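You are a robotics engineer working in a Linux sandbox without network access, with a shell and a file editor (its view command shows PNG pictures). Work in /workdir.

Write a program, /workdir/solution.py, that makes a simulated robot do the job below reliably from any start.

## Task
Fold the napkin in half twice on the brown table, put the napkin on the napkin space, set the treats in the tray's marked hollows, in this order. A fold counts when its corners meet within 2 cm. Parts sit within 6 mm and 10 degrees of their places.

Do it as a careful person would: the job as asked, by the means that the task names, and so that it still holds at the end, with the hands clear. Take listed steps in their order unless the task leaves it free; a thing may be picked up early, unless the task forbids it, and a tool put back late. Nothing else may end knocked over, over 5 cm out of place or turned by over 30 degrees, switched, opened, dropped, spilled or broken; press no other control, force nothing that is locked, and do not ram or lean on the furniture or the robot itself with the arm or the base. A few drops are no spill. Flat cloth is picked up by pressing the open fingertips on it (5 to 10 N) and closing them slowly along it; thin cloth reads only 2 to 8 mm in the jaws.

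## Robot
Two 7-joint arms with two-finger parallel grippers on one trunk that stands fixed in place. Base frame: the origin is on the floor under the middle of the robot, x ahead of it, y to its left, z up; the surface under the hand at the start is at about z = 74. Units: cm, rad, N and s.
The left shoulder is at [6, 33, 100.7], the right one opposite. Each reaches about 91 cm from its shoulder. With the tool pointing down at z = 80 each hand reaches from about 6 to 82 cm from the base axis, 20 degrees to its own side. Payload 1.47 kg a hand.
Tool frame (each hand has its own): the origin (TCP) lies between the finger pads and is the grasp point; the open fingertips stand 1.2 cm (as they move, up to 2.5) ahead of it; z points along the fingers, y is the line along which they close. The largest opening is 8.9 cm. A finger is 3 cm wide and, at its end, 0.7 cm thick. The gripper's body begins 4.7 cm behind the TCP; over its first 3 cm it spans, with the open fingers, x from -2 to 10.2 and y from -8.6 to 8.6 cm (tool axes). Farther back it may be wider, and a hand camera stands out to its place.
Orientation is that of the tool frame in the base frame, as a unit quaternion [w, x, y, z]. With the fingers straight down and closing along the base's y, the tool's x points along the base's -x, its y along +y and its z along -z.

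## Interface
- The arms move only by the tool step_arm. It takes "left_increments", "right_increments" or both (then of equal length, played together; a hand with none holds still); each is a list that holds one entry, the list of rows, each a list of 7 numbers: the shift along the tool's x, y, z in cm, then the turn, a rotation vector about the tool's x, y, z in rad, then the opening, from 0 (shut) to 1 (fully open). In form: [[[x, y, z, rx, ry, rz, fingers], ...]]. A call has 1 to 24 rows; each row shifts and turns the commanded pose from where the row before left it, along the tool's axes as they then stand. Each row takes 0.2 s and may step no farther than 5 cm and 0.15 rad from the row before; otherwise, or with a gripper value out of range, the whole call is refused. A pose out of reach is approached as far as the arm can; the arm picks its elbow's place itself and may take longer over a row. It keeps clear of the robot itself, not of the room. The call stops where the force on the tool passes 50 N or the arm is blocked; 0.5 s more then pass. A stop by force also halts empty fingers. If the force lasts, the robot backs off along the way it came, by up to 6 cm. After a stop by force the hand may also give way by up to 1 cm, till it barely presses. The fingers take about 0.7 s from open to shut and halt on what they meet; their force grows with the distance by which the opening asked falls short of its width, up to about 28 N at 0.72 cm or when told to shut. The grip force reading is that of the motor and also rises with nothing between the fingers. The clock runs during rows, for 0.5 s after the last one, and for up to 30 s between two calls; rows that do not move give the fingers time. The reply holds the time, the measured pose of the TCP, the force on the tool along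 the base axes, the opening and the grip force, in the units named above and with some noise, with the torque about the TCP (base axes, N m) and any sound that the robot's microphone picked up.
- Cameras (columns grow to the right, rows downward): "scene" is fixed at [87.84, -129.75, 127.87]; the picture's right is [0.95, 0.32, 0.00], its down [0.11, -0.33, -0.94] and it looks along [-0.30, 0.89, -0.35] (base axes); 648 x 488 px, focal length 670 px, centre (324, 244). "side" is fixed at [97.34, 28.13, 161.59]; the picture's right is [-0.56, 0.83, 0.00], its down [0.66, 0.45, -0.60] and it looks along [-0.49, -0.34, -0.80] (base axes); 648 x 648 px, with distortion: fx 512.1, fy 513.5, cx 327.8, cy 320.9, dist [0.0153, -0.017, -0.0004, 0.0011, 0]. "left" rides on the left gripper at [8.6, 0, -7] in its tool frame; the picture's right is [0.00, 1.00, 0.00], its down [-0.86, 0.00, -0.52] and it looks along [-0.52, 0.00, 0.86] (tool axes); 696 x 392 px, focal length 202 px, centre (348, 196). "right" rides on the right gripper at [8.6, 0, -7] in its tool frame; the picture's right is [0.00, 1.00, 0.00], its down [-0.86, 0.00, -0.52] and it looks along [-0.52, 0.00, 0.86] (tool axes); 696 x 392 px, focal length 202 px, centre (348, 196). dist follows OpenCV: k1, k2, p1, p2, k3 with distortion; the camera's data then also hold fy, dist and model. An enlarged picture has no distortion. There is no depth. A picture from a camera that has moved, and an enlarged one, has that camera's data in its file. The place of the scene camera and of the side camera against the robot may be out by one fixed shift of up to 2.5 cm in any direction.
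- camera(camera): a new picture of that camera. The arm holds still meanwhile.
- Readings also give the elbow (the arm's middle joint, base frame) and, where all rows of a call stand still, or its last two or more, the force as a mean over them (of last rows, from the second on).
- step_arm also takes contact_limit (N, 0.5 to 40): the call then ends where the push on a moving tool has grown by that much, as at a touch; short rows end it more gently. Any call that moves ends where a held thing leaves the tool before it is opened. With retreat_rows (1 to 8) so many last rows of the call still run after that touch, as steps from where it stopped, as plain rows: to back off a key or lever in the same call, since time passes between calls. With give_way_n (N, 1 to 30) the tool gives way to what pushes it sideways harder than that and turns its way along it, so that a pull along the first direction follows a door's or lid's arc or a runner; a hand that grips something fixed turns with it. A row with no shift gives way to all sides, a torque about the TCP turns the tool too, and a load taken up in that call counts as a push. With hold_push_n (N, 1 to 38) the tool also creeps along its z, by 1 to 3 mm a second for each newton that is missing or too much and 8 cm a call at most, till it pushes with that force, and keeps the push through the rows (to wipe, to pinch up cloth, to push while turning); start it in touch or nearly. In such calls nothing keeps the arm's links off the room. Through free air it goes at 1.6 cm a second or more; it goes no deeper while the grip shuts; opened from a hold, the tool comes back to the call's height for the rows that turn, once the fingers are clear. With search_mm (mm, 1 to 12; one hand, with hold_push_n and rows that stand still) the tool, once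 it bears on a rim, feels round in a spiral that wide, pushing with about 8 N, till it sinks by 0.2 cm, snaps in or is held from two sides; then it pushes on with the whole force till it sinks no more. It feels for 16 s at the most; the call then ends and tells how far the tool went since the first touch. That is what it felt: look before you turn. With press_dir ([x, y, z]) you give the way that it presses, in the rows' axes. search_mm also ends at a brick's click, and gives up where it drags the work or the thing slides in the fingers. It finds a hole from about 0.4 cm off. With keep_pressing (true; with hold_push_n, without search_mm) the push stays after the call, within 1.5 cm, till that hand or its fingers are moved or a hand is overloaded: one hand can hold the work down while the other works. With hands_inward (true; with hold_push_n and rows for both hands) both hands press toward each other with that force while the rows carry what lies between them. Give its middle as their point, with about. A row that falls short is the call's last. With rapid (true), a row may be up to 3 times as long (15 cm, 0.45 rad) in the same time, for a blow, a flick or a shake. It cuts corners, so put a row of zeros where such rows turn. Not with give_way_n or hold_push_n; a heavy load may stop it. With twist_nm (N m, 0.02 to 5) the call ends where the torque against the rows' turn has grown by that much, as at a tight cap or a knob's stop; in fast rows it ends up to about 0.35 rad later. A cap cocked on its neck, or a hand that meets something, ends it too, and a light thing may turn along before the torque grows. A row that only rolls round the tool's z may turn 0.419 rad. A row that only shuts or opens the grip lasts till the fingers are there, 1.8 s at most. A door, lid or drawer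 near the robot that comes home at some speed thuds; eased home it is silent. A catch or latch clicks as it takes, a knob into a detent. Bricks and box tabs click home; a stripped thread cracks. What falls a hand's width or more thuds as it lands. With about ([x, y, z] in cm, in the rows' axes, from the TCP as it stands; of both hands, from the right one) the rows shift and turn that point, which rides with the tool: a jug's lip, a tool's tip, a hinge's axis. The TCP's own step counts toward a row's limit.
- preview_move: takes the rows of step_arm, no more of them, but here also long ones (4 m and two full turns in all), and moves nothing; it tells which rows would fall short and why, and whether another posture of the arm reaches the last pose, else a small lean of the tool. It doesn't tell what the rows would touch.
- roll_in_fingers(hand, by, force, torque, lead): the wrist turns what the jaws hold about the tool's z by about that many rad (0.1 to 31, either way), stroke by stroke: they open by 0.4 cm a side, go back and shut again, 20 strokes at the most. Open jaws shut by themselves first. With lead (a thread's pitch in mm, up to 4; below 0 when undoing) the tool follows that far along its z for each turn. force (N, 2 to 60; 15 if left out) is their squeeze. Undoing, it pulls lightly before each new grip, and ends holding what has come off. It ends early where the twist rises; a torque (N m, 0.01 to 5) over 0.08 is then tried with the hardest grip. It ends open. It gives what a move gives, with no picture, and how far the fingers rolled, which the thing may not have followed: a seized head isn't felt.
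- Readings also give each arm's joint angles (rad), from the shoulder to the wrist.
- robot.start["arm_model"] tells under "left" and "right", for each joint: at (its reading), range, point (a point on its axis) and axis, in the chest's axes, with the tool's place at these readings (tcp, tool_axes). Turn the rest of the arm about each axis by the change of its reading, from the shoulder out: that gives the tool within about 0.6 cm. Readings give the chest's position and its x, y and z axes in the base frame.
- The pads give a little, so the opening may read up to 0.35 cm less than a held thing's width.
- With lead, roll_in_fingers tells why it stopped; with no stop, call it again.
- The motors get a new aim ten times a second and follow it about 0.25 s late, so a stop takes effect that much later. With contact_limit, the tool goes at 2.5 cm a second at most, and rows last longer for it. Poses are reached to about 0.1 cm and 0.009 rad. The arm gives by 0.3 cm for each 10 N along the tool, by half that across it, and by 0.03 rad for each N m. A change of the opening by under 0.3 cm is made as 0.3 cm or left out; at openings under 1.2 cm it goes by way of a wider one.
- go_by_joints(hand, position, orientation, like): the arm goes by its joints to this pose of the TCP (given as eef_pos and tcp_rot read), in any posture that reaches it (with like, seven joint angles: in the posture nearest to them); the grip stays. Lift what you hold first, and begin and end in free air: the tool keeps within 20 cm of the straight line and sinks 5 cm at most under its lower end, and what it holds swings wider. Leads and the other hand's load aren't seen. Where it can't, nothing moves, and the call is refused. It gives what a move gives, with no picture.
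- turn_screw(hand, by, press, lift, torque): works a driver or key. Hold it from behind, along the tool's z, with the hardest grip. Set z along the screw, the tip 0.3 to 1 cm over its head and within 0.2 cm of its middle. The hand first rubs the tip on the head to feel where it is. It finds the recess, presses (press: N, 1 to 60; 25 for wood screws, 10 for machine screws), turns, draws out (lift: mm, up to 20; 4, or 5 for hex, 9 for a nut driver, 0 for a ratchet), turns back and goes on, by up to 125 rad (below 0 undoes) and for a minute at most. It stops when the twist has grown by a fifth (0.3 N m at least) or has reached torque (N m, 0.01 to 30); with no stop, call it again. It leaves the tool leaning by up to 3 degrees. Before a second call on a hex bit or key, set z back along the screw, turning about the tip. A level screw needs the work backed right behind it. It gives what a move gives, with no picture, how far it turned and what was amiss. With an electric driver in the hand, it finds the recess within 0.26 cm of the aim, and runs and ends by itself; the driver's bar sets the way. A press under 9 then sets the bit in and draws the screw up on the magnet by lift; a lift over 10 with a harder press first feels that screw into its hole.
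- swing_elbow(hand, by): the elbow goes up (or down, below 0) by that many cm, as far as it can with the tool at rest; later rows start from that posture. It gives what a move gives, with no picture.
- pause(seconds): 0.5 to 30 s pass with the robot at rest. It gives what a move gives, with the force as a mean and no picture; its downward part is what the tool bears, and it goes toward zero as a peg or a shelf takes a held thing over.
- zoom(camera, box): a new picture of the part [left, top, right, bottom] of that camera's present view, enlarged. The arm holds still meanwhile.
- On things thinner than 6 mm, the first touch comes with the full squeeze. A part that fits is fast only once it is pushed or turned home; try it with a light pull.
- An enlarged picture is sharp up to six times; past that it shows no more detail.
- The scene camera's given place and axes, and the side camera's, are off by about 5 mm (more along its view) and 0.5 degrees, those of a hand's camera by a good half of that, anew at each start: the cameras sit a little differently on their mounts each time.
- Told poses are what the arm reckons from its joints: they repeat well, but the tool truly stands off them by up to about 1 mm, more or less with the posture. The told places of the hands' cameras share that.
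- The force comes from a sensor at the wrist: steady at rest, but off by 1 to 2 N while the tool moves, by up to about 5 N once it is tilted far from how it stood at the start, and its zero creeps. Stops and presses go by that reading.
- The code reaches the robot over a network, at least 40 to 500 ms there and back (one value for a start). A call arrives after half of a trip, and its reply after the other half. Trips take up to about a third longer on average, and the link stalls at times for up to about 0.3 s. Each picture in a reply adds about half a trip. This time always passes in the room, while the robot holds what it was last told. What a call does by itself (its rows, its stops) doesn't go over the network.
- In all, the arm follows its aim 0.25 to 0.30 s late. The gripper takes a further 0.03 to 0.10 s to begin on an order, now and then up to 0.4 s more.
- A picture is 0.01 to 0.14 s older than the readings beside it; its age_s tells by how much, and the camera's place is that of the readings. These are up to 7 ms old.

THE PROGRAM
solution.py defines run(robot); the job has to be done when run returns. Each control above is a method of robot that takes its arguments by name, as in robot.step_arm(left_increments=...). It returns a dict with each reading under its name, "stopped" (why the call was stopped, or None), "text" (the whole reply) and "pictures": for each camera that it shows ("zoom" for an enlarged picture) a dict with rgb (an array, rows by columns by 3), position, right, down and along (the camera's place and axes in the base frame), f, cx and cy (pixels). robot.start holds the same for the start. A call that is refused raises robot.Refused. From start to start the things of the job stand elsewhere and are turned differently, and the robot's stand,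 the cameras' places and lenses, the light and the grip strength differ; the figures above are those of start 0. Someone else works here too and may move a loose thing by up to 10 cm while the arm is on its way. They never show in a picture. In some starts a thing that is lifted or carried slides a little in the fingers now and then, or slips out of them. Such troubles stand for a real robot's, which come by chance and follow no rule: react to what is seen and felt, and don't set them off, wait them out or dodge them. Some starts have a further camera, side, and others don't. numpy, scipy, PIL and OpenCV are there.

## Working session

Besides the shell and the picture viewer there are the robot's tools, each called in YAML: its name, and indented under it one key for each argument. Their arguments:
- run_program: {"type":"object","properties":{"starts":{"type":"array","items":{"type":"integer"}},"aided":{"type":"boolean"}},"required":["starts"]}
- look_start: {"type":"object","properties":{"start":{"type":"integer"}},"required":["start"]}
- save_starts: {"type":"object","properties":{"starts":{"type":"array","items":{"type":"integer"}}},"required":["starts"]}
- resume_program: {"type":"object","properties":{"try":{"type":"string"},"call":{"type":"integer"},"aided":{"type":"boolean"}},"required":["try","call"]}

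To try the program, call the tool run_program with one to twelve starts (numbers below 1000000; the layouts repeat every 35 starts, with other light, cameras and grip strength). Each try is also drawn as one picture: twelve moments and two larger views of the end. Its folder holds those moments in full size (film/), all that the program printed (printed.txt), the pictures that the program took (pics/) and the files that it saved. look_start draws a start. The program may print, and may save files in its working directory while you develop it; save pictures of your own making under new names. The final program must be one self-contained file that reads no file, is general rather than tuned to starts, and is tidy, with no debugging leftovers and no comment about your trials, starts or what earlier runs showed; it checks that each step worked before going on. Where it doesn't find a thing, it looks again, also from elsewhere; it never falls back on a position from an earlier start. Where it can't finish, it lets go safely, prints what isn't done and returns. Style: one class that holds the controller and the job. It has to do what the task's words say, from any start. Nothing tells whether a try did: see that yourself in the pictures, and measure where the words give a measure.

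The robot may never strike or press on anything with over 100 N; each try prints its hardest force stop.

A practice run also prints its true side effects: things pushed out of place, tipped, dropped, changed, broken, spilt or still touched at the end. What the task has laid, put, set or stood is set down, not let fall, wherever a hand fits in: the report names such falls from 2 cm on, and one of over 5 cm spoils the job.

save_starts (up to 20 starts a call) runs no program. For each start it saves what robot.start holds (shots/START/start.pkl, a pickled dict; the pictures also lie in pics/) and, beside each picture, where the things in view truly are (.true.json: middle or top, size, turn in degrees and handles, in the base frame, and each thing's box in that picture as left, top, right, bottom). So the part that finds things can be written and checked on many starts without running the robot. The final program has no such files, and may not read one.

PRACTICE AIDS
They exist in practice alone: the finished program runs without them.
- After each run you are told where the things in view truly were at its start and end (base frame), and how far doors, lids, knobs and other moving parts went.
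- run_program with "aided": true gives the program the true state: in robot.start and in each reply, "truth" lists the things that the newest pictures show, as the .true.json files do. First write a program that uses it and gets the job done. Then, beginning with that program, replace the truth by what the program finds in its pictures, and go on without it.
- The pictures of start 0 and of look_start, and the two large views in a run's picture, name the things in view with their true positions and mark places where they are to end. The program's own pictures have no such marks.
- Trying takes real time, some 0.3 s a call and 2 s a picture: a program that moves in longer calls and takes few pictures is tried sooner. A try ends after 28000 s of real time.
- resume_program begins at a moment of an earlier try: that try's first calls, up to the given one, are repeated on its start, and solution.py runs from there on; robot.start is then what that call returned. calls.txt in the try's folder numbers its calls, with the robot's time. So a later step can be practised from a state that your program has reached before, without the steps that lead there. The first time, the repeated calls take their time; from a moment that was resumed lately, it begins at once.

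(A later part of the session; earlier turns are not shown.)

```bash
cd /workdir && ls && wc -l src/*.py && cat src/a_head.py src/b_motion.py
```

```text
__pycache__
al.py
ana.py
build.py
cl.py
core.py
corr.py
counter.txt
data.py
dev.py
draw.py
exp
kin.py
means.py
modes.py
mont.py
mounts.pkl
pics
pin.py
prep.py
rec.py
rec2.py
reg.py
runs
short.sh
shots
solution.py
src
stage.py
start0
stats.py
sub.py
t1.py
t10.py
t11.py
t12.py
t13.py
t14.py
t15.py
t16.py
t2.py
t3.py
t4.py
t5.py
t6.py
t7.py
t8.py
t9.py
tab.py
tools_truth.py
tplan.py
tplan2.py
tv.py
v
views.py
  293 src/a_head.py
  131 src/b_motion.py
   68 src/c_camera.py
   58 src/d_napkin_vision.py
  123 src/e_thing_vision.py
   57 src/f_survey.py
  219 src/g_cloth.py
  310 src/h_treats.py
   32 src/i_job.py
 1291 total
"""Fold a napkin twice, lay it on its space in the tray, then set the treats in their hollows."""
import functools
import itertools
from collections import namedtuple

import cv2
import numpy as np
from scipy import ndimage, optimize
from scipy.spatial.transform import Rotation

HANDS = ('left', 'right')
UP = np.array([0., 0., 1.])
TABLE = 74.0
FULL_OPENING = 8.89
CAMERA_IN_TOOL = np.array([8.6, 0., -7.])
CLEAR_RAY = np.array([-0.24, 0., 0.97])  # middle of the view that the fingers leave free (tool axes)
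REST_POSTURE = np.array([0., 0., 0., 2., 0., 1., 0.])
EASY_REACH = 83  # from a shoulder along the table
HANDY = np.array([42., 12.])  # where both hands work with ease
MOUNT_ERROR = np.array([0.25, 0.25, 0.3, 0.005, 0.005, 0.005])  # usual shift and turn of a hand camera

NAPKIN, PITCH, BAND = 32.0, 6.4, 1.8  # side, and spacing and width of its green bands


class Failed(Exception):
    """A step could not be done."""


def heading(degrees):
    return np.array([np.cos(np.radians(degrees)), np.sin(np.radians(degrees)), 0.])


def bearing(v):
    return np.degrees(np.arctan2(v[1], v[0]))


def wrap(degrees, period=360.):
    return (degrees + period / 2) % period - period / 2


def tilt(direction):
    return np.degrees(np.arccos(np.clip(direction[2], -1, 1)))


def at(point, z):
    return np.array([point[0], point[1], z], float)


def apart(a, b):
    return np.hypot(a[0] - b[0], a[1] - b[1])


def turn(axis, degrees):
    return Rotation.from_rotvec(np.asarray(axis) * np.radians(degrees)).as_matrix()


def leaning(toward, degrees):
    """Rotation that tips the hand's body toward a bearing."""
    return turn(heading(toward + 90), degrees)


def pointing_down(camera_side):
    """Tool axes with the fingers straight down and the camera on the given bearing."""
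    return np.stack([heading(camera_side), heading(camera_side - 90), -UP], axis=1)


def lean_of(axes):
    """Degrees by which a hand's body leans away from its camera's side."""
    return np.degrees(np.arctan2(axes[2, 0], -axes[2, 2]))


def tip_ahead(opening):
    """How far the fingertips stand ahead of the TCP."""
    return np.interp(opening, [0, 3, 4.5, 6, 7, 8, 8.9], [2.5, 2.47, 2.36, 2.15, 1.9, 1.6, 1.2])


def redness(rgb):
    return (rgb[..., 0] - rgb[..., 1]) / (rgb[..., 0] + rgb[..., 1] + 20)


def plaid(along, across):
    """The napkin's redness at these distances from a crossing of its bands."""
    band = [np.clip(0.5 + 5 * (BAND / 2 - np.abs(wrap(d, PITCH))), 0, 1) for d in (along[:, None], across[None, :])]
    return (0.6 - np.maximum(*band)).astype(np.float32)


def best_match(image, template):
    """Correlation of the template's best fit and the (row, column) of its middle there."""
    scores = cv2.matchTemplate(np.nan_to_num(image, nan=0.15), template, cv2.TM_CCOEFF_NORMED)
    row, column = np.unravel_index(scores.argmax(), scores.shape)
    scores = np.pad(scores, 1, mode='reflect')
    lines = scores[row:row + 3, column + 1], scores[row + 1, column:column + 3]
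    fraction = [0.5 * (a - c) / min(a - 2 * b + c, -1e-6) for a, b, c in lines]
    return scores.max(), np.array([row, column]) + fraction + (np.array(template.shape) - 1) / 2


def place_of(places, index):
    return places[0, 0] + index[0] * (places[1, 0] - places[0, 0]) + index[1] * (places[0, 1] - places[0, 0])


def brightness(rgb):
    return np.log(rgb[..., 1] + rgb[..., 2] + 40)


def yellowness(rgb):
    return 1.5 * np.log(rgb[..., 0] + rgb[..., 1] + 40)


def warmth(rgb):
    return np.log(np.maximum(rgb[..., 0] - rgb[..., 2], 0) + 40)


def depth_of_colour(rgb):
    return 2 * np.log((rgb[..., 0] + 20) / (rgb[..., 1] + rgb[..., 2] + 40))


def ring(radius, sign=1, centre=(0, 0)):
    """Outline rows (x, y, nx, ny); the normals point inward for sign 1."""
    out = np.array([heading(a)[:2] for a in np.arange(0, 360, 10)])
    return np.c_[centre + radius * out, -sign * out]


def polygon(corners, sign=1):
    """Outline rows of a counter-clockwise polygon."""
    rows = []
    for a, b in zip(np.array(corners, float), np.roll(corners, -1, axis=0)):
        length = np.linalg.norm(b - a)
        normal = sign * np.array([a[1] - b[1], b[0] - a[0]]) / length
        count = int(np.ceil(length / 0.6))
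        rows += [np.r_[a + (b - a) * (n + 0.5) / count, normal] for n in range(count)]
    return np.array(rows)


def rectangle(length, width, sign=1, centre=(0, 0)):
    return polygon(np.array([(-1, -1), (1, -1), (1, 1), (-1, 1)]) * [length / 2, width / 2] + centre, sign)


def mirrored(side):
    """Outline rows of a shape that is the same on both sides of its axis."""
    return polygon([(x, -y) for x, y in side] + side[::-1])


def placed(local, centre, angle):
    """Points given along and to the left of a bearing, in the base frame."""
    local = np.asarray(local, float)
    return centre + local[..., :1] * heading(angle) + local[..., 1:2] * heading(angle + 90)


def outside(points, centre, angle, size):
    """How far points lie outside a rectangle; below zero within it."""
    local = (points - centre) @ np.c_[heading(angle), heading(angle + 90)]
    return (np.abs(local) - np.divide(size, 2)).max(-1)


# How the hands hold a crease. half: half their spacing; splay: how far each leans outward
# back_to_back: whether their cameras face away from each other; skew: how far the jaws are turned off the crease
# length: cloth that hangs from the fingertips; tilt: their lean as it touches down
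# drag, tail: how far it is drawn along while and after it is lowered
Hold = namedtuple('Hold', 'half splay back_to_back skew length tilt drag tail', defaults=[0] * 5)
CARRYING = Hold(0, {'right': 0}, True)
SCOOP_LEAN, SCOOP_ASIDE, SCOOP_DEPTH = 40, 0.7, 3.2

# size, result: the napkin before and after; offsets: of each pinch from its even place; 
# marks: the crossing by each pinch, and how far it may shift that along the crease (not at all where the cloth bulges)
# opening, rate: from where and by how much a row the jaws close; least: what they read with all layers in them
# direction, lean: how it is best laid down; behind: where its middle then lies from the fingertips
# quarter: the turn from there to its new bearing
Fold = namedtuple('Fold', 'hold size result offsets marks opening rate least direction lean behind quarter')
OPEN, STRIP, SQUARE = (NAPKIN, NAPKIN), (NAPKIN, NAPKIN / 2), (NAPKIN / 2, NAPKIN / 2)
FIRST_FOLD = Fold(Hold(14.0, {'left': 0, 'right': 0}, False, skew=-5.5, length=13.7, tilt=15, drag=2.0, tail=0.7),
                  OPEN, STRIP, offsets={'left': (-0.08, 0), 'right': (-0.17, 0)}, marks={'left': (-12.8, 0.7), 'right': (12.8, 0.7)},
                  opening=4.6, rate=0.575, least=0.08, direction=110, lean=35, behind=5.3, quarter=90)
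SECOND_FOLD = Fold(Hold(5.7, {'left': 12, 'right': 12}, True, skew=0, length=12.0, tilt=25, drag=3.5, tail=3.0),
                   STRIP, SQUARE, offsets={'left': (-0.35, 0.3), 'right': (-0.35, -0.6)}, marks={'left': (-1.6, 0), 'right': (4.8, 0.7)},
                   opening=8.0, rate=0.278, least=0.18, direction=200, lean=0, behind=3.35, quarter=0)


def on_crease(hold, middle, toward, lean=0., opening=None):
    """Waypoint with the shut fingertips on a crease that is to be laid down toward a bearing."""
    waypoint = {}
    for hand, splay in hold.splay.items():
        side = toward + (90 if hand == 'right' else -90)
        axes = leaning(toward, lean) @ leaning(side, splay) @ pointing_down(hold.skew + (side if hold.back_to_back else toward - 90))
        tip = middle + hold.half * heading(side) + 1.5 * np.sin(np.radians(splay)) * UP
        waypoint[hand] = tip - tip_ahead(0) * axes[:, 2], axes, opening
    return waypoint


def laying(hold, start, toward, end, direction, lean):
    """Two lists of (fingertips, bearing, lean): cloth is lifted at start and carried hanging, then laid flat up to end."""
    forward, run = heading(direction), hold.length + hold.drag
    touch = end - (run + hold.tail) * forward
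    hanging = touch - 1.5 * forward + (hold.length + 2) * UP
    carried = [(at(start + share * (hanging - start), hanging[2]), toward + share * (direction - toward),
                hold.tilt * share ** 2) for share in np.linspace(0, 1, 9)] + [(hanging, direction, hold.tilt)]
    sinking = [(touch + run * (1 - (1 - share) ** 1.4) * forward + np.interp(share, (0, 1), (hold.length - 0.3, 1.5)) * UP,
                direction, np.interp(share, (0.3, 0.9), (hold.tilt, lean))) for share in np.linspace(0, 1, 9)]
    return carried, sinking + [(end + z * UP, direction, lean) for z in (1.5, 1 + lean / 150)]


def leaving(tip, toward, lean):
    """(fingertips, bearing, lean, opening) by which a crease that has been laid down is let go."""
    steps = [(tip, toward, lean, opening) for opening in np.interp(range(4), (0, 2), (1.3, 4 - lean / 16))]
    return steps + [(tip + ahead * heading(toward) + rise * UP, toward, lean * (rise < 5), None)
                    for ahead, rise in ((2, 1.8), (2 + lean / 25, 3.7), (3 + lean / 25, 12))]


def scooping(hold, middle, toward, ahead, opening, rise=0.):
    """Waypoint with the lower fingertip just off the table, this far from the napkin's middle toward its crease."""
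    axes = on_crease(hold, middle, toward, SCOOP_LEAN)['right'][1]
    lower = leaning(toward, SCOOP_LEAN) @ heading(toward)
    lip = at(middle + ahead * heading(toward), TABLE + 0.08 - 0.7 * lower[2] + rise)
    return {'right': (lip - lower * opening / 2 - axes[:, 2] * tip_ahead(opening), axes, opening)}


def ferrying(start, toward, end, direction, lean, late, height=0.):
    """Three lists of (fingertips, bearing, lean): scooped cloth is lifted, carried hanging and drawn over a rim to end.

    It sinks late where the table may end just before the rim, so that it does not dip past that edge.
    """
    rising = [(at(start + ahead * heading(toward), TABLE + z), toward, SCOOP_LEAN)
              for ahead, z in ((0.3, 1.5), (0.3, 4), (-0.5, 7), (-2, 10), (-4, 12.5), (-4.5, 15))]
    sinking = [(at(end - short * heading(direction), TABLE + z + late * np.interp(short, (7, 16, 19, 22), (0, 2, 2, 0))),
                direction, np.interp(short, (5, 13), (lean, SCOOP_LEAN)))
               for short, z in ((22, 15), (20.5, 13), (18.5, 11), (16, 8.7), (13, 6.5), (10, 5), (7, 4), (4, 3.1),
                                (2, 2.6), (0, 2.3), (0, 2))]
    first, last = rising[-1][0], sinking[0][0]
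    hanging = [(at(first + share * (last - first), max(height, last[2])), toward + share * (direction - toward), SCOOP_LEAN)
               for share in np.linspace(0, 1, 7)]
    return rising, hanging, sinking


# outline, level: what is seen from above and how high it lies; bulge: how round it is there; turns: bearings to try
# tint: green's share between blue and red; squeeze: opening asked of the jaws; grip: height of the fingertips
Treat = namedtuple('Treat', 'outline level bulge turns features least tint width squeeze height grip hollow')
CARROT = mirrored([(-5.8, 0.9), (-4.6, 1.26), (1.2, 1.15), (4.95, 0.85), (5.9, 0.28)])
BOTTLE = mirrored([(-5.35, 2.4), (1.0, 2.4), (3.3, 1.5), (4.4, 1.5)])
FALLEN = 'fallen milk'
PIE = np.r_[ring(2.13, -1), polygon([heading(36 * n)[:2] * (0.95 if n % 2 else 2.0) for n in range(10)])]
TREATS = {
    'carrot': Treat(CARROT, 1.1, 1.1, range(0, 360, 6), [warmth], 0.78, (0.2, 0.6), 2.3, 1.5, 2.5, 0.2, (4.43, 0.)),
    'pie': Treat(PIE, 2.7, 0, range(0, 72, 9), [brightness], 0.45, None, 5.4, 4.9, 2.9, 1.25, (9.62, -4.5)),
    'apple': Treat(ring(2.65), 2.6, 2.8, [0], [redness, depth_of_colour], 0.5, (-0.6, 0.18), 5.5, 4.0, 4.8, 1.3, (17.03, -4.5)),
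    'orange': Treat(ring(2.8), 2.2, 2.2, [0], [warmth, depth_of_colour, yellowness], 0.55, (0.2, 0.8), 5.5, 3.8, 4.4, 1.25, (17.03, 6.2)),
    'milk': Treat(ring(1.62), 10.2, 0, [0], [redness, depth_of_colour], 0.6, (-0.6, 0.18), 4.8, 4.0, 10.4, 4.0, (9.62, 6.2)),
    FALLEN: Treat(BOTTLE, 2.4, 2.0, range(0, 360, 6), [brightness], 0.7, None, 4.8, 4.0, 4.8, 0.4, (9.62, 6.2)),
}
WANTED, LONG = [name for name in TREATS if name != FALLEN], ('carrot', FALLEN)
STEMS = {'apple': 2.5, 'orange': 2.2}  # how far the dark stalk or calyx lies from the fruit's middle
ASKEW = 12  # degrees by which a stem may seem to lean
DIRECTIONS = np.array([turn(UP, 137.508 * n) @ [np.sqrt(1 - z * z), 0, z] for n, z in enumerate(np.linspace(1, -1, 3000))])
TRAY_TOP, TRAY_FLOOR, TRAY_SIZE = TABLE + 1.8, TABLE + 0.8, (41.3, 23.0)
NAPKIN_SPACE, SPACE_SIDE = (-9.15, 0.), 20.85
TRAY_FRAME = np.r_[rectangle(*TRAY_SIZE), rectangle(SPACE_SIDE, SPACE_SIDE, -1, NAPKIN_SPACE),
                   rectangle(3.2, 14, -1, TREATS['carrot'].hollow)]
HOLLOWS = {name: ring(radius, -1, TREATS[name].hollow)
           for name, radius in (('pie', 2.6), ('apple', 2.4), ('orange', 2.4), ('milk', 2.55))}


def in_hand_boxes(opening):
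    """The room that a hand takes, as (lowest, highest) corners in the tool's axes."""
    return np.array([((-1.5, -opening / 2 - 1.0, -1), (1.5, opening / 2 + 1.0, 2.5)),
                     ((-2, -opening / 2 - 2.5, -4), (2, opening / 2 + 2.5, -1)),
                     ((-2, -8.6, -11), (2, 8.6, -4)),
                     ((2, -3, -13), (10.5, 3, -4.7)),
                     ((-4.5, -6.5, -26), (4.5, 6.5, -7.7))])


def surface(name, centre, angle):
    """Points on the sides and top of a treat whose outline lies at this place."""
    treat = TREATS[name]
    shape = treat.outline if name in LONG else ring(treat.width / 2)
    sections = [(1, treat.level), (0.6, treat.height)]
    if name == 'milk':
        sections = [(1, 2), (1, 4), (1, 6), (0.8, 8), (0.7, treat.height)]
    return np.concatenate([placed(size * shape[::2, :2], centre + (z - treat.level) * UP, angle)
                           for size, z in sections])


def holding(name, centre, floor, side, lean, roll=0.):
    """Pose of the hand round a treat that stands on a floor, with the camera on the given side."""
    treat = TREATS[name]
    axes = turn(heading(side), roll) @ leaning(side + 180, lean) @ pointing_down(side)
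    lowest = np.abs(axes[2]) @ [1.3, treat.width / 2 + 0.5, tip_ahead(treat.width)]
    contact = at(centre, floor + min(treat.level, treat.grip + 1.5))
    return contact + axes[:, 2] * (floor + treat.grip + lowest - contact[2]) / axes[2, 2], axes


def clearance(position, axes, opening, obstacles):
    local = ((obstacles - position) @ axes)[:, None]
    low, high = in_hand_boxes(opening).transpose(1, 0, 2)
    return np.linalg.norm(np.maximum(np.maximum(low - local, local - high), 0), axis=2).min(initial=99)


class TreatTrayJob:
    def __init__(self, robot):
        self.robot = robot
        self.now = robot.start
        self.chest = np.array(robot.start['chest position'], float)
        self.opening = {h: min(FULL_OPENING, robot.start[h + '_grip_width']) for h in HANDS}
        self.mount = {h: np.zeros(6) for h in HANDS}
        self.tray = None  # middle, bearing
        self.napkin = None  # middle, bearing, size; its creases lie ahead and to the right
        self.bounds = None  # lowest and highest corner of the area that is known to be table
        self.treats, self.seated = {}, set()

    # ---------------------------------------------------------------- arms

    def call(self, control, **arguments):
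        reply = getattr(self.robot, control)(**arguments)
        if 'left_eef_pos' in reply:
            self.now = reply
        return reply

    def pose(self, hand):
        w, x, y, z = self.now[hand + '_tcp_rot']
        return np.array(self.now[hand + '_eef_pos'], float), Rotation.from_quat([x, y, z, w]).as_matrix()

    def width(self, hand):
        return self.now[hand + '_grip_width']

    def shoulder(self, hand):
        return self.chest + self.robot.start['arm_model'][hand]['point'][0]

    def outward(self, hand, point):
        return bearing(point - self.shoulder(hand))

    def spare_reach(self, hand, position, axes):
        """Length left in the arm at this pose, below zero when it is out of reach."""
        span = position - 24.7 * axes[:, 2] - self.shoulder(hand)
        along = span @ axes[:, 2]
        return 64.9 - np.hypot(along, np.sqrt(span @ span - along ** 2) - 7.6)

    def strain(self, hand, position, axes):
        """By how much a pose is too far from the shoulder, or too near to it or to the rest of the robot."""
        wrist, spare = position - 24.7 * axes[:, 2], self.spare_reach(hand, position, axes)
        other = apart(wrist, self.shoulder(HANDS[hand == 'left']))
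        return max(1 - spare, (spare - 42) / 2, (22 - other) / 4,
                   (self.chest[0] + 17 - wrist[0]) / 4 * (abs(wrist[1]) < 33), 0)

    def posture(self, hand, position, axes):
        """Joint angles for a pose, with the elbow up and the wrist far from its limits."""
        model = self.robot.start['arm_model'][hand]
        points, directions = np.array(model['point']) + self.chest, np.array(model['axis'], float)
        low, high = np.array(model['range']).T
        angles = REST_POSTURE.copy()
        for step in range(80):
            rotation, shift, joints = np.eye(3), np.zeros(3), []
            for point, axis, change in zip(points, directions, angles - model['at']):
                joints.append((rotation @ point + shift, rotation @ axis))
                local = turn(axis, np.degrees(change))
                shift, rotation = shift + rotation @ (point - local @ point), rotation @ local
            tcp = rotation @ (self.chest + model['tcp']) + shift
            twist = Rotation.from_matrix(axes @ np.array(model['tool_axes']) @ rotation.T).as_rotvec()
            error = np.r_[(position - tcp) / 30, twist]
            if step >= 40 and np.linalg.norm(error) < 2e-3:
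                break
            jacobian = np.array([np.r_[np.cross(a, tcp - p) / 30, a] for p, a in joints]).T
            inverse = jacobian.T @ np.linalg.inv(jacobian @ jacobian.T + 1e-3 * np.eye(6))
            change = inverse @ error
            if step < 40:
                change += 0.3 * (np.eye(7) - inverse @ jacobian) @ (REST_POSTURE - angles)
            angles = np.clip(angles + change / max(1, np.abs(change).max() / 0.4), low + 0.08, high - 0.08)
        return angles

    def follow(self, waypoints, step=4.0, **options):
        """Move through waypoints {hand: (position, axes, opening or None)}; True if the last was reached."""
        last = {h: self.pose(h) for h in waypoints[0]}
        rows = {h: [] for h in last}
        for waypoint in waypoints:
            twists = {h: Rotation.from_matrix(last[h][1].T @ waypoint[h][1]).as_rotvec() for h in last}
            count = int(np.ceil(max(max(np.linalg.norm(waypoint[h][0] - last[h][0]) / step,
                                        np.linalg.norm(twists[h]) / 0.14, 0.5) for h in last)))
            for hand, (position, axes, opening) in waypoint.items():
                if opening is not None:
                    self.opening[hand] = opening
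                shift, frame = (position - last[hand][0]) / count, last[hand][1]
                for _ in range(count):
                    row = np.r_[frame.T @ shift, twists[hand] / count, self.opening[hand] / FULL_OPENING]
                    rows[hand].append(row.tolist())
                    frame = frame @ Rotation.from_rotvec(twists[hand] / count).as_matrix()
                last[hand] = position, axes
        for first in range(0, len(rows[hand]), 24):
            increments = {h + '_increments': [rows[h][first:first + 24]] for h in rows}
            if self.call('step_arm', **increments, **options)['stopped']:
                return False
        return all(self.is_at(h, *last[h]) for h in last)

    def is_at(self, hand, position, axes):
        here, frame = self.pose(hand)
        return np.linalg.norm(here - position) < 0.6 and Rotation.from_matrix(frame.T @ axes).magnitude() < 0.05

    def move(self, hand, position, axes=None, opening=None, **options):
        axes = self.pose(hand)[1] if axes is None else axes
        return self.follow([{hand: (position, axes, opening)}], **options)

    def set_opening(self, hand, openings):
        position, axes = self.pose(hand)
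        self.follow([{hand: (position, axes, opening)} for opening in openings])

    def aloft(self, hand, position, axes):
        """A place above all things on the table, over this one or as near to that as the arm reaches."""
        high = at(position, max(position[2], TABLE + 20))
        return high - 1.2 * max(0, 1 - self.spare_reach(hand, high, axes)) * heading(self.outward(hand, high))

    def travel(self, hand, position, axes, opening=None):
        """Bring an empty hand to a pose in free air, in a good posture."""
        if self.pose(hand)[0][2] < TABLE + 19:
            self.move(hand, self.aloft(hand, *self.pose(hand)))
        high = self.aloft(hand, position, axes)
        x, y, z, w = Rotation.from_matrix(axes).as_quat().tolist()
        try:
            self.call('go_by_joints', hand=hand, position=high.tolist(), orientation=[w, x, y, z],
                      like=self.posture(hand, high, axes).tolist())
        except self.robot.Refused:
            self.move(hand, high, axes)
        if opening is None and self.is_at(hand, position, axes):
            return True
        return self.follow([{hand: (high, axes, opening)}, {hand: (position, axes, None)}])

    def park(self, hand):
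        side = 1 if hand == 'left' else -1
        self.travel(hand, self.shoulder(hand) + [36, 14 * side, 10], pointing_down(20 * side), FULL_OPENING)
```

```bash
cd /workdir && cat src/g_cloth.py
```

```text
    # ---------------------------------------------------------------- napkin

    def see_napkin(self):
        """Look where the napkin lies, and that it lies as neatly as it should; gives its middle and bearing."""
        near, angle, size = self.napkin
        for farther, swing in (0, 0), (10, 40), (16, -40):
            view = self.look('right', near, 0.4 * size[0] + 12 + farther, 0.5 * size[0] + 24 + farther, swing)
            found = self.find_napkin(view, size, near, 12, angle + np.arange(-30, 31, 2.))
            self.note('stray', found and self.stray_cloth(view, *found, size))
            if found and (size == OPEN or self.stray_cloth(view, *found, size) < 3):
                self.napkin = *found, size
                self.note_treats(view, found[0])
                return found
        raise Failed('I do not see the napkin lie flat with its corners together')

    def hindrance(self, waypoints, patches, things):
        """How badly these poses, and these patches (middle, bearing, size) of cloth, fit the arms and the things."""
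        total = sum(max(0, 1.3 - outside(things, *patch).min(initial=99)) for patch in patches)
        for waypoint in waypoints:
            for hand, (position, axes, _) in waypoint.items():
                total += 2 * self.strain(hand, position, axes) + max(0, 2 - clearance(position, axes, 5, things))
        return total

    def plan_fold(self, fold, middle, toward):
        """The (end, direction, lean) that suits this fold and the step after it best."""
        hold, things, (low, high) = fold.hold, self.things(), self.bounds
        size = hold.length + hold.drag + hold.tail + 5, fold.size[1] + 1.5

        def plan(values):
            return at(values, TABLE), values[2], np.clip(values[3], 0, fold.lean)

        def cost(values):
            end, direction, lean = plan(values)
            steps = sum(laying(hold, middle, toward, end, direction, lean), [])[::2]
            poses = [on_crease(hold, *step) for step in steps + leaving(*steps[-1])[-2:]]
            laid, bed = (end - distance * heading(direction) for distance in (fold.behind, size[0] / 2 - 3))
            rim = placed(rectangle(*size), bed, direction)
            if fold.result == STRIP:
                poses += [on_crease(SECOND_FOLD.hold, laid + z * UP, direction + 90) for z in (0, 14)]
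            else:
                poses += [scooping(CARRYING, laid, direction, 9, 4, rise) for rise in (0, 3)]
                rim = np.r_[rim, [laid + 11.5 * heading(direction)]]
            patches = [(tip, turned, (7, size[1])) for tip, turned, _ in steps[1:4]] + [(bed, direction, size)] * 4
            overhang = max(0, low[0] - rim[:, 0].min(), (rim[:, :2] - high).max())
            unusual = ((direction - fold.direction) / 20) ** 2 + ((values[3] - fold.lean) / 22) ** 2
            return self.hindrance(poses, patches, things) + 4 * overhang + unusual + apart(end, HANDY) / 30

        fits, spread = [], np.r_[np.zeros((1, 4)), np.diag([-6, 8, 12, -8])]
        for place, share in (HANDY, 1), (middle[:2], 0.4):
            first = np.array([*place, fold.direction, share * fold.lean])
            fits.append(optimize.minimize(cost, first, method='Nelder-Mead',
                                          options=dict(initial_simplex=first + spread, xatol=0.3, fatol=0.03)))
        best = min(fits, key=lambda fit: fit.fun)
        self.note('plan', best.fun, best.x, best.nfev)
        return plan(best.x)

    def reaching(self, hold, *step):
        """Waypoint on a crease, with the right hand leant outward as far as its reach needs."""
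        for more in range(0, 15, 2):
            waypoint = on_crease(hold._replace(splay=dict(hold.splay, right=hold.splay['right'] + more)), *step)
            if self.spare_reach('right', *waypoint['right'][:2]) > 0.9:
                break
        return waypoint

    def aim(self, fold, hands):
        """Hover over the fold line and give each hand's pose on it as its own camera sees it, or None."""
        hold, (middle, toward, _) = fold.hold, self.napkin
        hover = self.reaching(hold._replace(half=max(hold.half, 11)), middle + 13 * UP, toward, 0, fold.opening)
        if not all([self.travel(hand, *hover[hand]) for hand in hands]):
            return None
        poses = {}
        for hand in hands:
            mark, leeway = placed((0, fold.marks[hand][0]), middle, toward), fold.marks[hand][1]
            view = self.shoot(hand, mark, 18)
            whole, seen = self.find_napkin(view, fold.size, middle, 11, [toward]), self.crossing(view, mark, toward, 2.2)
            self.note('mark', hand, None if seen is None else (seen, seen - mark))
            if seen is None or whole and abs((whole[0] - middle) @ heading(toward)) > 3:
                return None
            along, across = (seen - mark) @ np.c_[heading(toward), heading(toward + 90)]
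            offset = np.add(fold.offsets[hand], (along, np.clip(across, -leeway, leeway)))
            poses[hand] = self.reaching(hold, placed(offset, middle, toward), toward)[hand]
        return poses

    def pinch(self, poses, opening, rate):
        """Press the open fingertips on the cloth and close them along it, by about rate cm a row."""
        sunk = tip_ahead(0) - tip_ahead(opening) - 0.9
        self.follow([{hand: (position + sunk * axes[:, 2] + z * UP, axes, opening)
                      for hand, (position, axes, _) in poses.items()} for z in (5, 0)])
        openings = np.r_[[opening] * 3, np.linspace(opening, 0, round(opening / rate) + 1), 0, 0]
        for _ in range(6):
            rows = [[[0] * 6 + [width / FULL_OPENING] for width in openings[:24]]]
            reply = self.call('step_arm', hold_push_n=7, **{hand + '_increments': rows for hand in poses})
            openings = openings[openings < max(map(self.width, poses))] if reply['stopped'] else openings[24:]
            if not len(openings):
                break
        self.opening.update(dict.fromkeys(poses, 0.))
        self.note('pinch', [(hand, self.width(hand)) for hand in poses])

    def take_up(self, fold):
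        """Pinch the fold line with both hands; a hand that misses a layer aims afresh and tries again."""
        missed = HANDS
        for attempt in range(3):
            if not (poses := self.aim(fold, missed)):
                break
            self.pinch(poses, min(fold.opening + 0.4 * attempt, FULL_OPENING), fold.rate)
            missed = [hand for hand in HANDS if not fold.least <= self.width(hand) < 1]
            if not missed:
                return True
            self.open_hands(missed)
        if holding := [hand for hand in HANDS if hand not in missed]:
            self.open_hands(holding)
        return False

    def open_hands(self, hands):
        poses = {hand: self.pose(hand) for hand in hands}
        self.follow([{hand: (position + z * UP, axes, opening) for hand, (position, axes) in poses.items()}
                     for z, opening in ((0.3, 1.5), (0.3, 3), (0.3, 4.5), (6, 4.5))])

    def lead(self, hold, steps):
        """Take held cloth through these steps, going on after a stop for as long as it stays in the jaws."""
        route = [self.reaching(hold, *step) for step in steps]
        for _ in range(3):
            if self.follow(route, step=2.2) or min(self.width(hand) for hand in hold.splay) < 0.05:
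                break
            here = self.pose('right')[0]
            route = route[np.argmin([np.linalg.norm(waypoint['right'][0] - here) for waypoint in route]):]

    def lay(self, hold, stages):
        for steps in stages:
            self.lead(hold, steps)
        self.follow([self.reaching(hold, *step) for step in leaving(*stages[-1][-1])])

    def draw_nearer(self):
        """Pull the open napkin along the table by its nearest corner, if the right hand cannot reach its middle line."""
        middle, toward, _ = self.napkin

        def lack(shift):
            return 1 - self.spare_reach('right', *on_crease(FIRST_FOLD.hold, middle + shift + 13 * UP, toward)['right'][:2])

        def cost(shift):
            overhang = self.bounds[0][0] - placed(rectangle(*OPEN), middle + shift, toward)[:, 0].min()
            crowding = self.hindrance([], [(middle + shift, toward, OPEN)], self.things())
            return max(0, lack(shift)) + 3 * crowding + max(0, overhang) / 4 + np.linalg.norm(shift) / 5

        if lack(0) > 2.5:
            shift = min((length * heading(toward + 45 + aside) for length in range(2, 20) for aside in range(-25, 26, 5)), key=cost)
            axes = pointing_down(bearing(shift) + 180)
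            start = middle + 17 * heading(toward + 45) + (tip_ahead(5) + 0.3) * UP
            if self.travel('right', start + 4 * UP, axes, 5) and self.move('right', start):
                self.follow([{'right': (start + share * shift, axes, None)} for share in (0, 0, 0, 1)], step=0.7, hold_push_n=4)
            self.move('right', self.pose('right')[0] + 4 * UP)
            self.note('drawn', lack(0), shift)
            self.napkin = middle + shift, toward, OPEN
            self.see_napkin()

    def fold(self, fold):
        """Lift the napkin by its middle line, so that it hangs double, and lay it down again."""
        for _ in range(4):
            if fold.size == OPEN:
                self.draw_nearer()
            middle, toward = self.napkin[:2]
            end, direction, lean = self.plan_fold(fold, middle, toward)
            if self.take_up(fold):
                left, right = (position + tip_ahead(0) * axes[:, 2] for position, axes in map(self.pose, HANDS))
                hold = fold.hold._replace(half=apart(left, right) / 2)
                self.lay(hold, laying(hold, (left + right) / 2, toward, end, direction, lean))
                self.napkin = end - fold.behind * heading(direction), direction + fold.quarter, fold.result
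            self.park('left')
            self.see_napkin()
            if self.napkin[2] == fold.result:
                return
        raise Failed('I cannot get hold of the napkin')

    def plan_transfer(self, middle, toward):
        """The hold and stages that take the folded napkin to its space, over the side of the tray that suits best."""
        space, treats, plans = placed(NAPKIN_SPACE, *self.tray), self.obstacles(), []
        for (quarter, awkward), lean in itertools.product(((0, 0), (-90, 1), (90, 1), (180, 5)), (28, 14)):
            direction = toward + wrap(self.tray[1] + quarter - toward - 20) + 20
            hold = CARRYING._replace(back_to_back=direction > toward)
            lane = placed((-15.5, 0), space, direction)
            start, end = placed((8 - SCOOP_DEPTH, 0), middle, toward), placed((8 - SCOOP_DEPTH, SCOOP_ASIDE - 0.8), space, direction)
            trip = start, toward, end, direction, lean, np.any(lane[:2] < self.bounds[0] + 3)
            under = np.min([outside(treats, tip - 1.5 * heading(turned), turned, (8, 18))
                            for tip, turned, _ in ferrying(*trip)[1]], axis=0) < 1
            stages = ferrying(*trip, treats[under, 2].max(initial=0) + 16)
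            poses = [on_crease(hold, *step) for step in sum(stages, [])[::2] + leaving(*stages[-1][-1])[-4:]]
            cost = self.hindrance(poses, [(lane, direction, (11, 17))] * 4, treats)
            plans.append((cost + awkward + abs(direction - toward) / 100 - lean / 14, hold, stages))
        self.note('transfer', [(cost, stages[-1][-1][1], stages[1][0][0][2]) for cost, _, stages in plans])
        return min(plans, key=lambda plan: plan[0])[1:]

    def scoop(self, hold, middle, toward, depth):
        """Slide one finger under the second crease and shut the other on it; True if all layers are in the jaws."""
        pose = functools.partial(scooping, hold, middle, toward)
        if not self.travel('right', *pose(9, 4, 12)['right']):
            return False
        self.follow([pose(9, 4, rise) for rise in (4, 0)])
        self.follow([pose(8 - depth, opening) for opening in (*np.linspace(4, 0, 9), 0, 0)], step=0.7)
        self.note('scoop', self.width('right'))
        if self.width('right') > 0.175:
            return True
        self.follow([pose(8 - depth, opening) for opening in (1, 2, 3)] + [pose(10, 3, rise) for rise in (0.5, 10)], step=2)
        return False

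    def move_napkin(self):
        """Put the folded napkin on its space."""
        for attempt in range(4):
            self.view_tray()
            middle, toward = self.see_napkin()
            middle = placed((0, SCOOP_ASIDE), middle, toward)
            hold, stages = self.plan_transfer(middle, toward)
            if self.scoop(hold, middle, toward, SCOOP_DEPTH + 0.4 * attempt):
                break
        else:
            raise Failed('I cannot get hold of the folded napkin')
        self.lay(hold, stages)
        self.napkin = at(placed(NAPKIN_SPACE, *self.tray), TRAY_FLOOR + 0.2), stages[-1][-1][1], SQUARE
        self.see_napkin()
```

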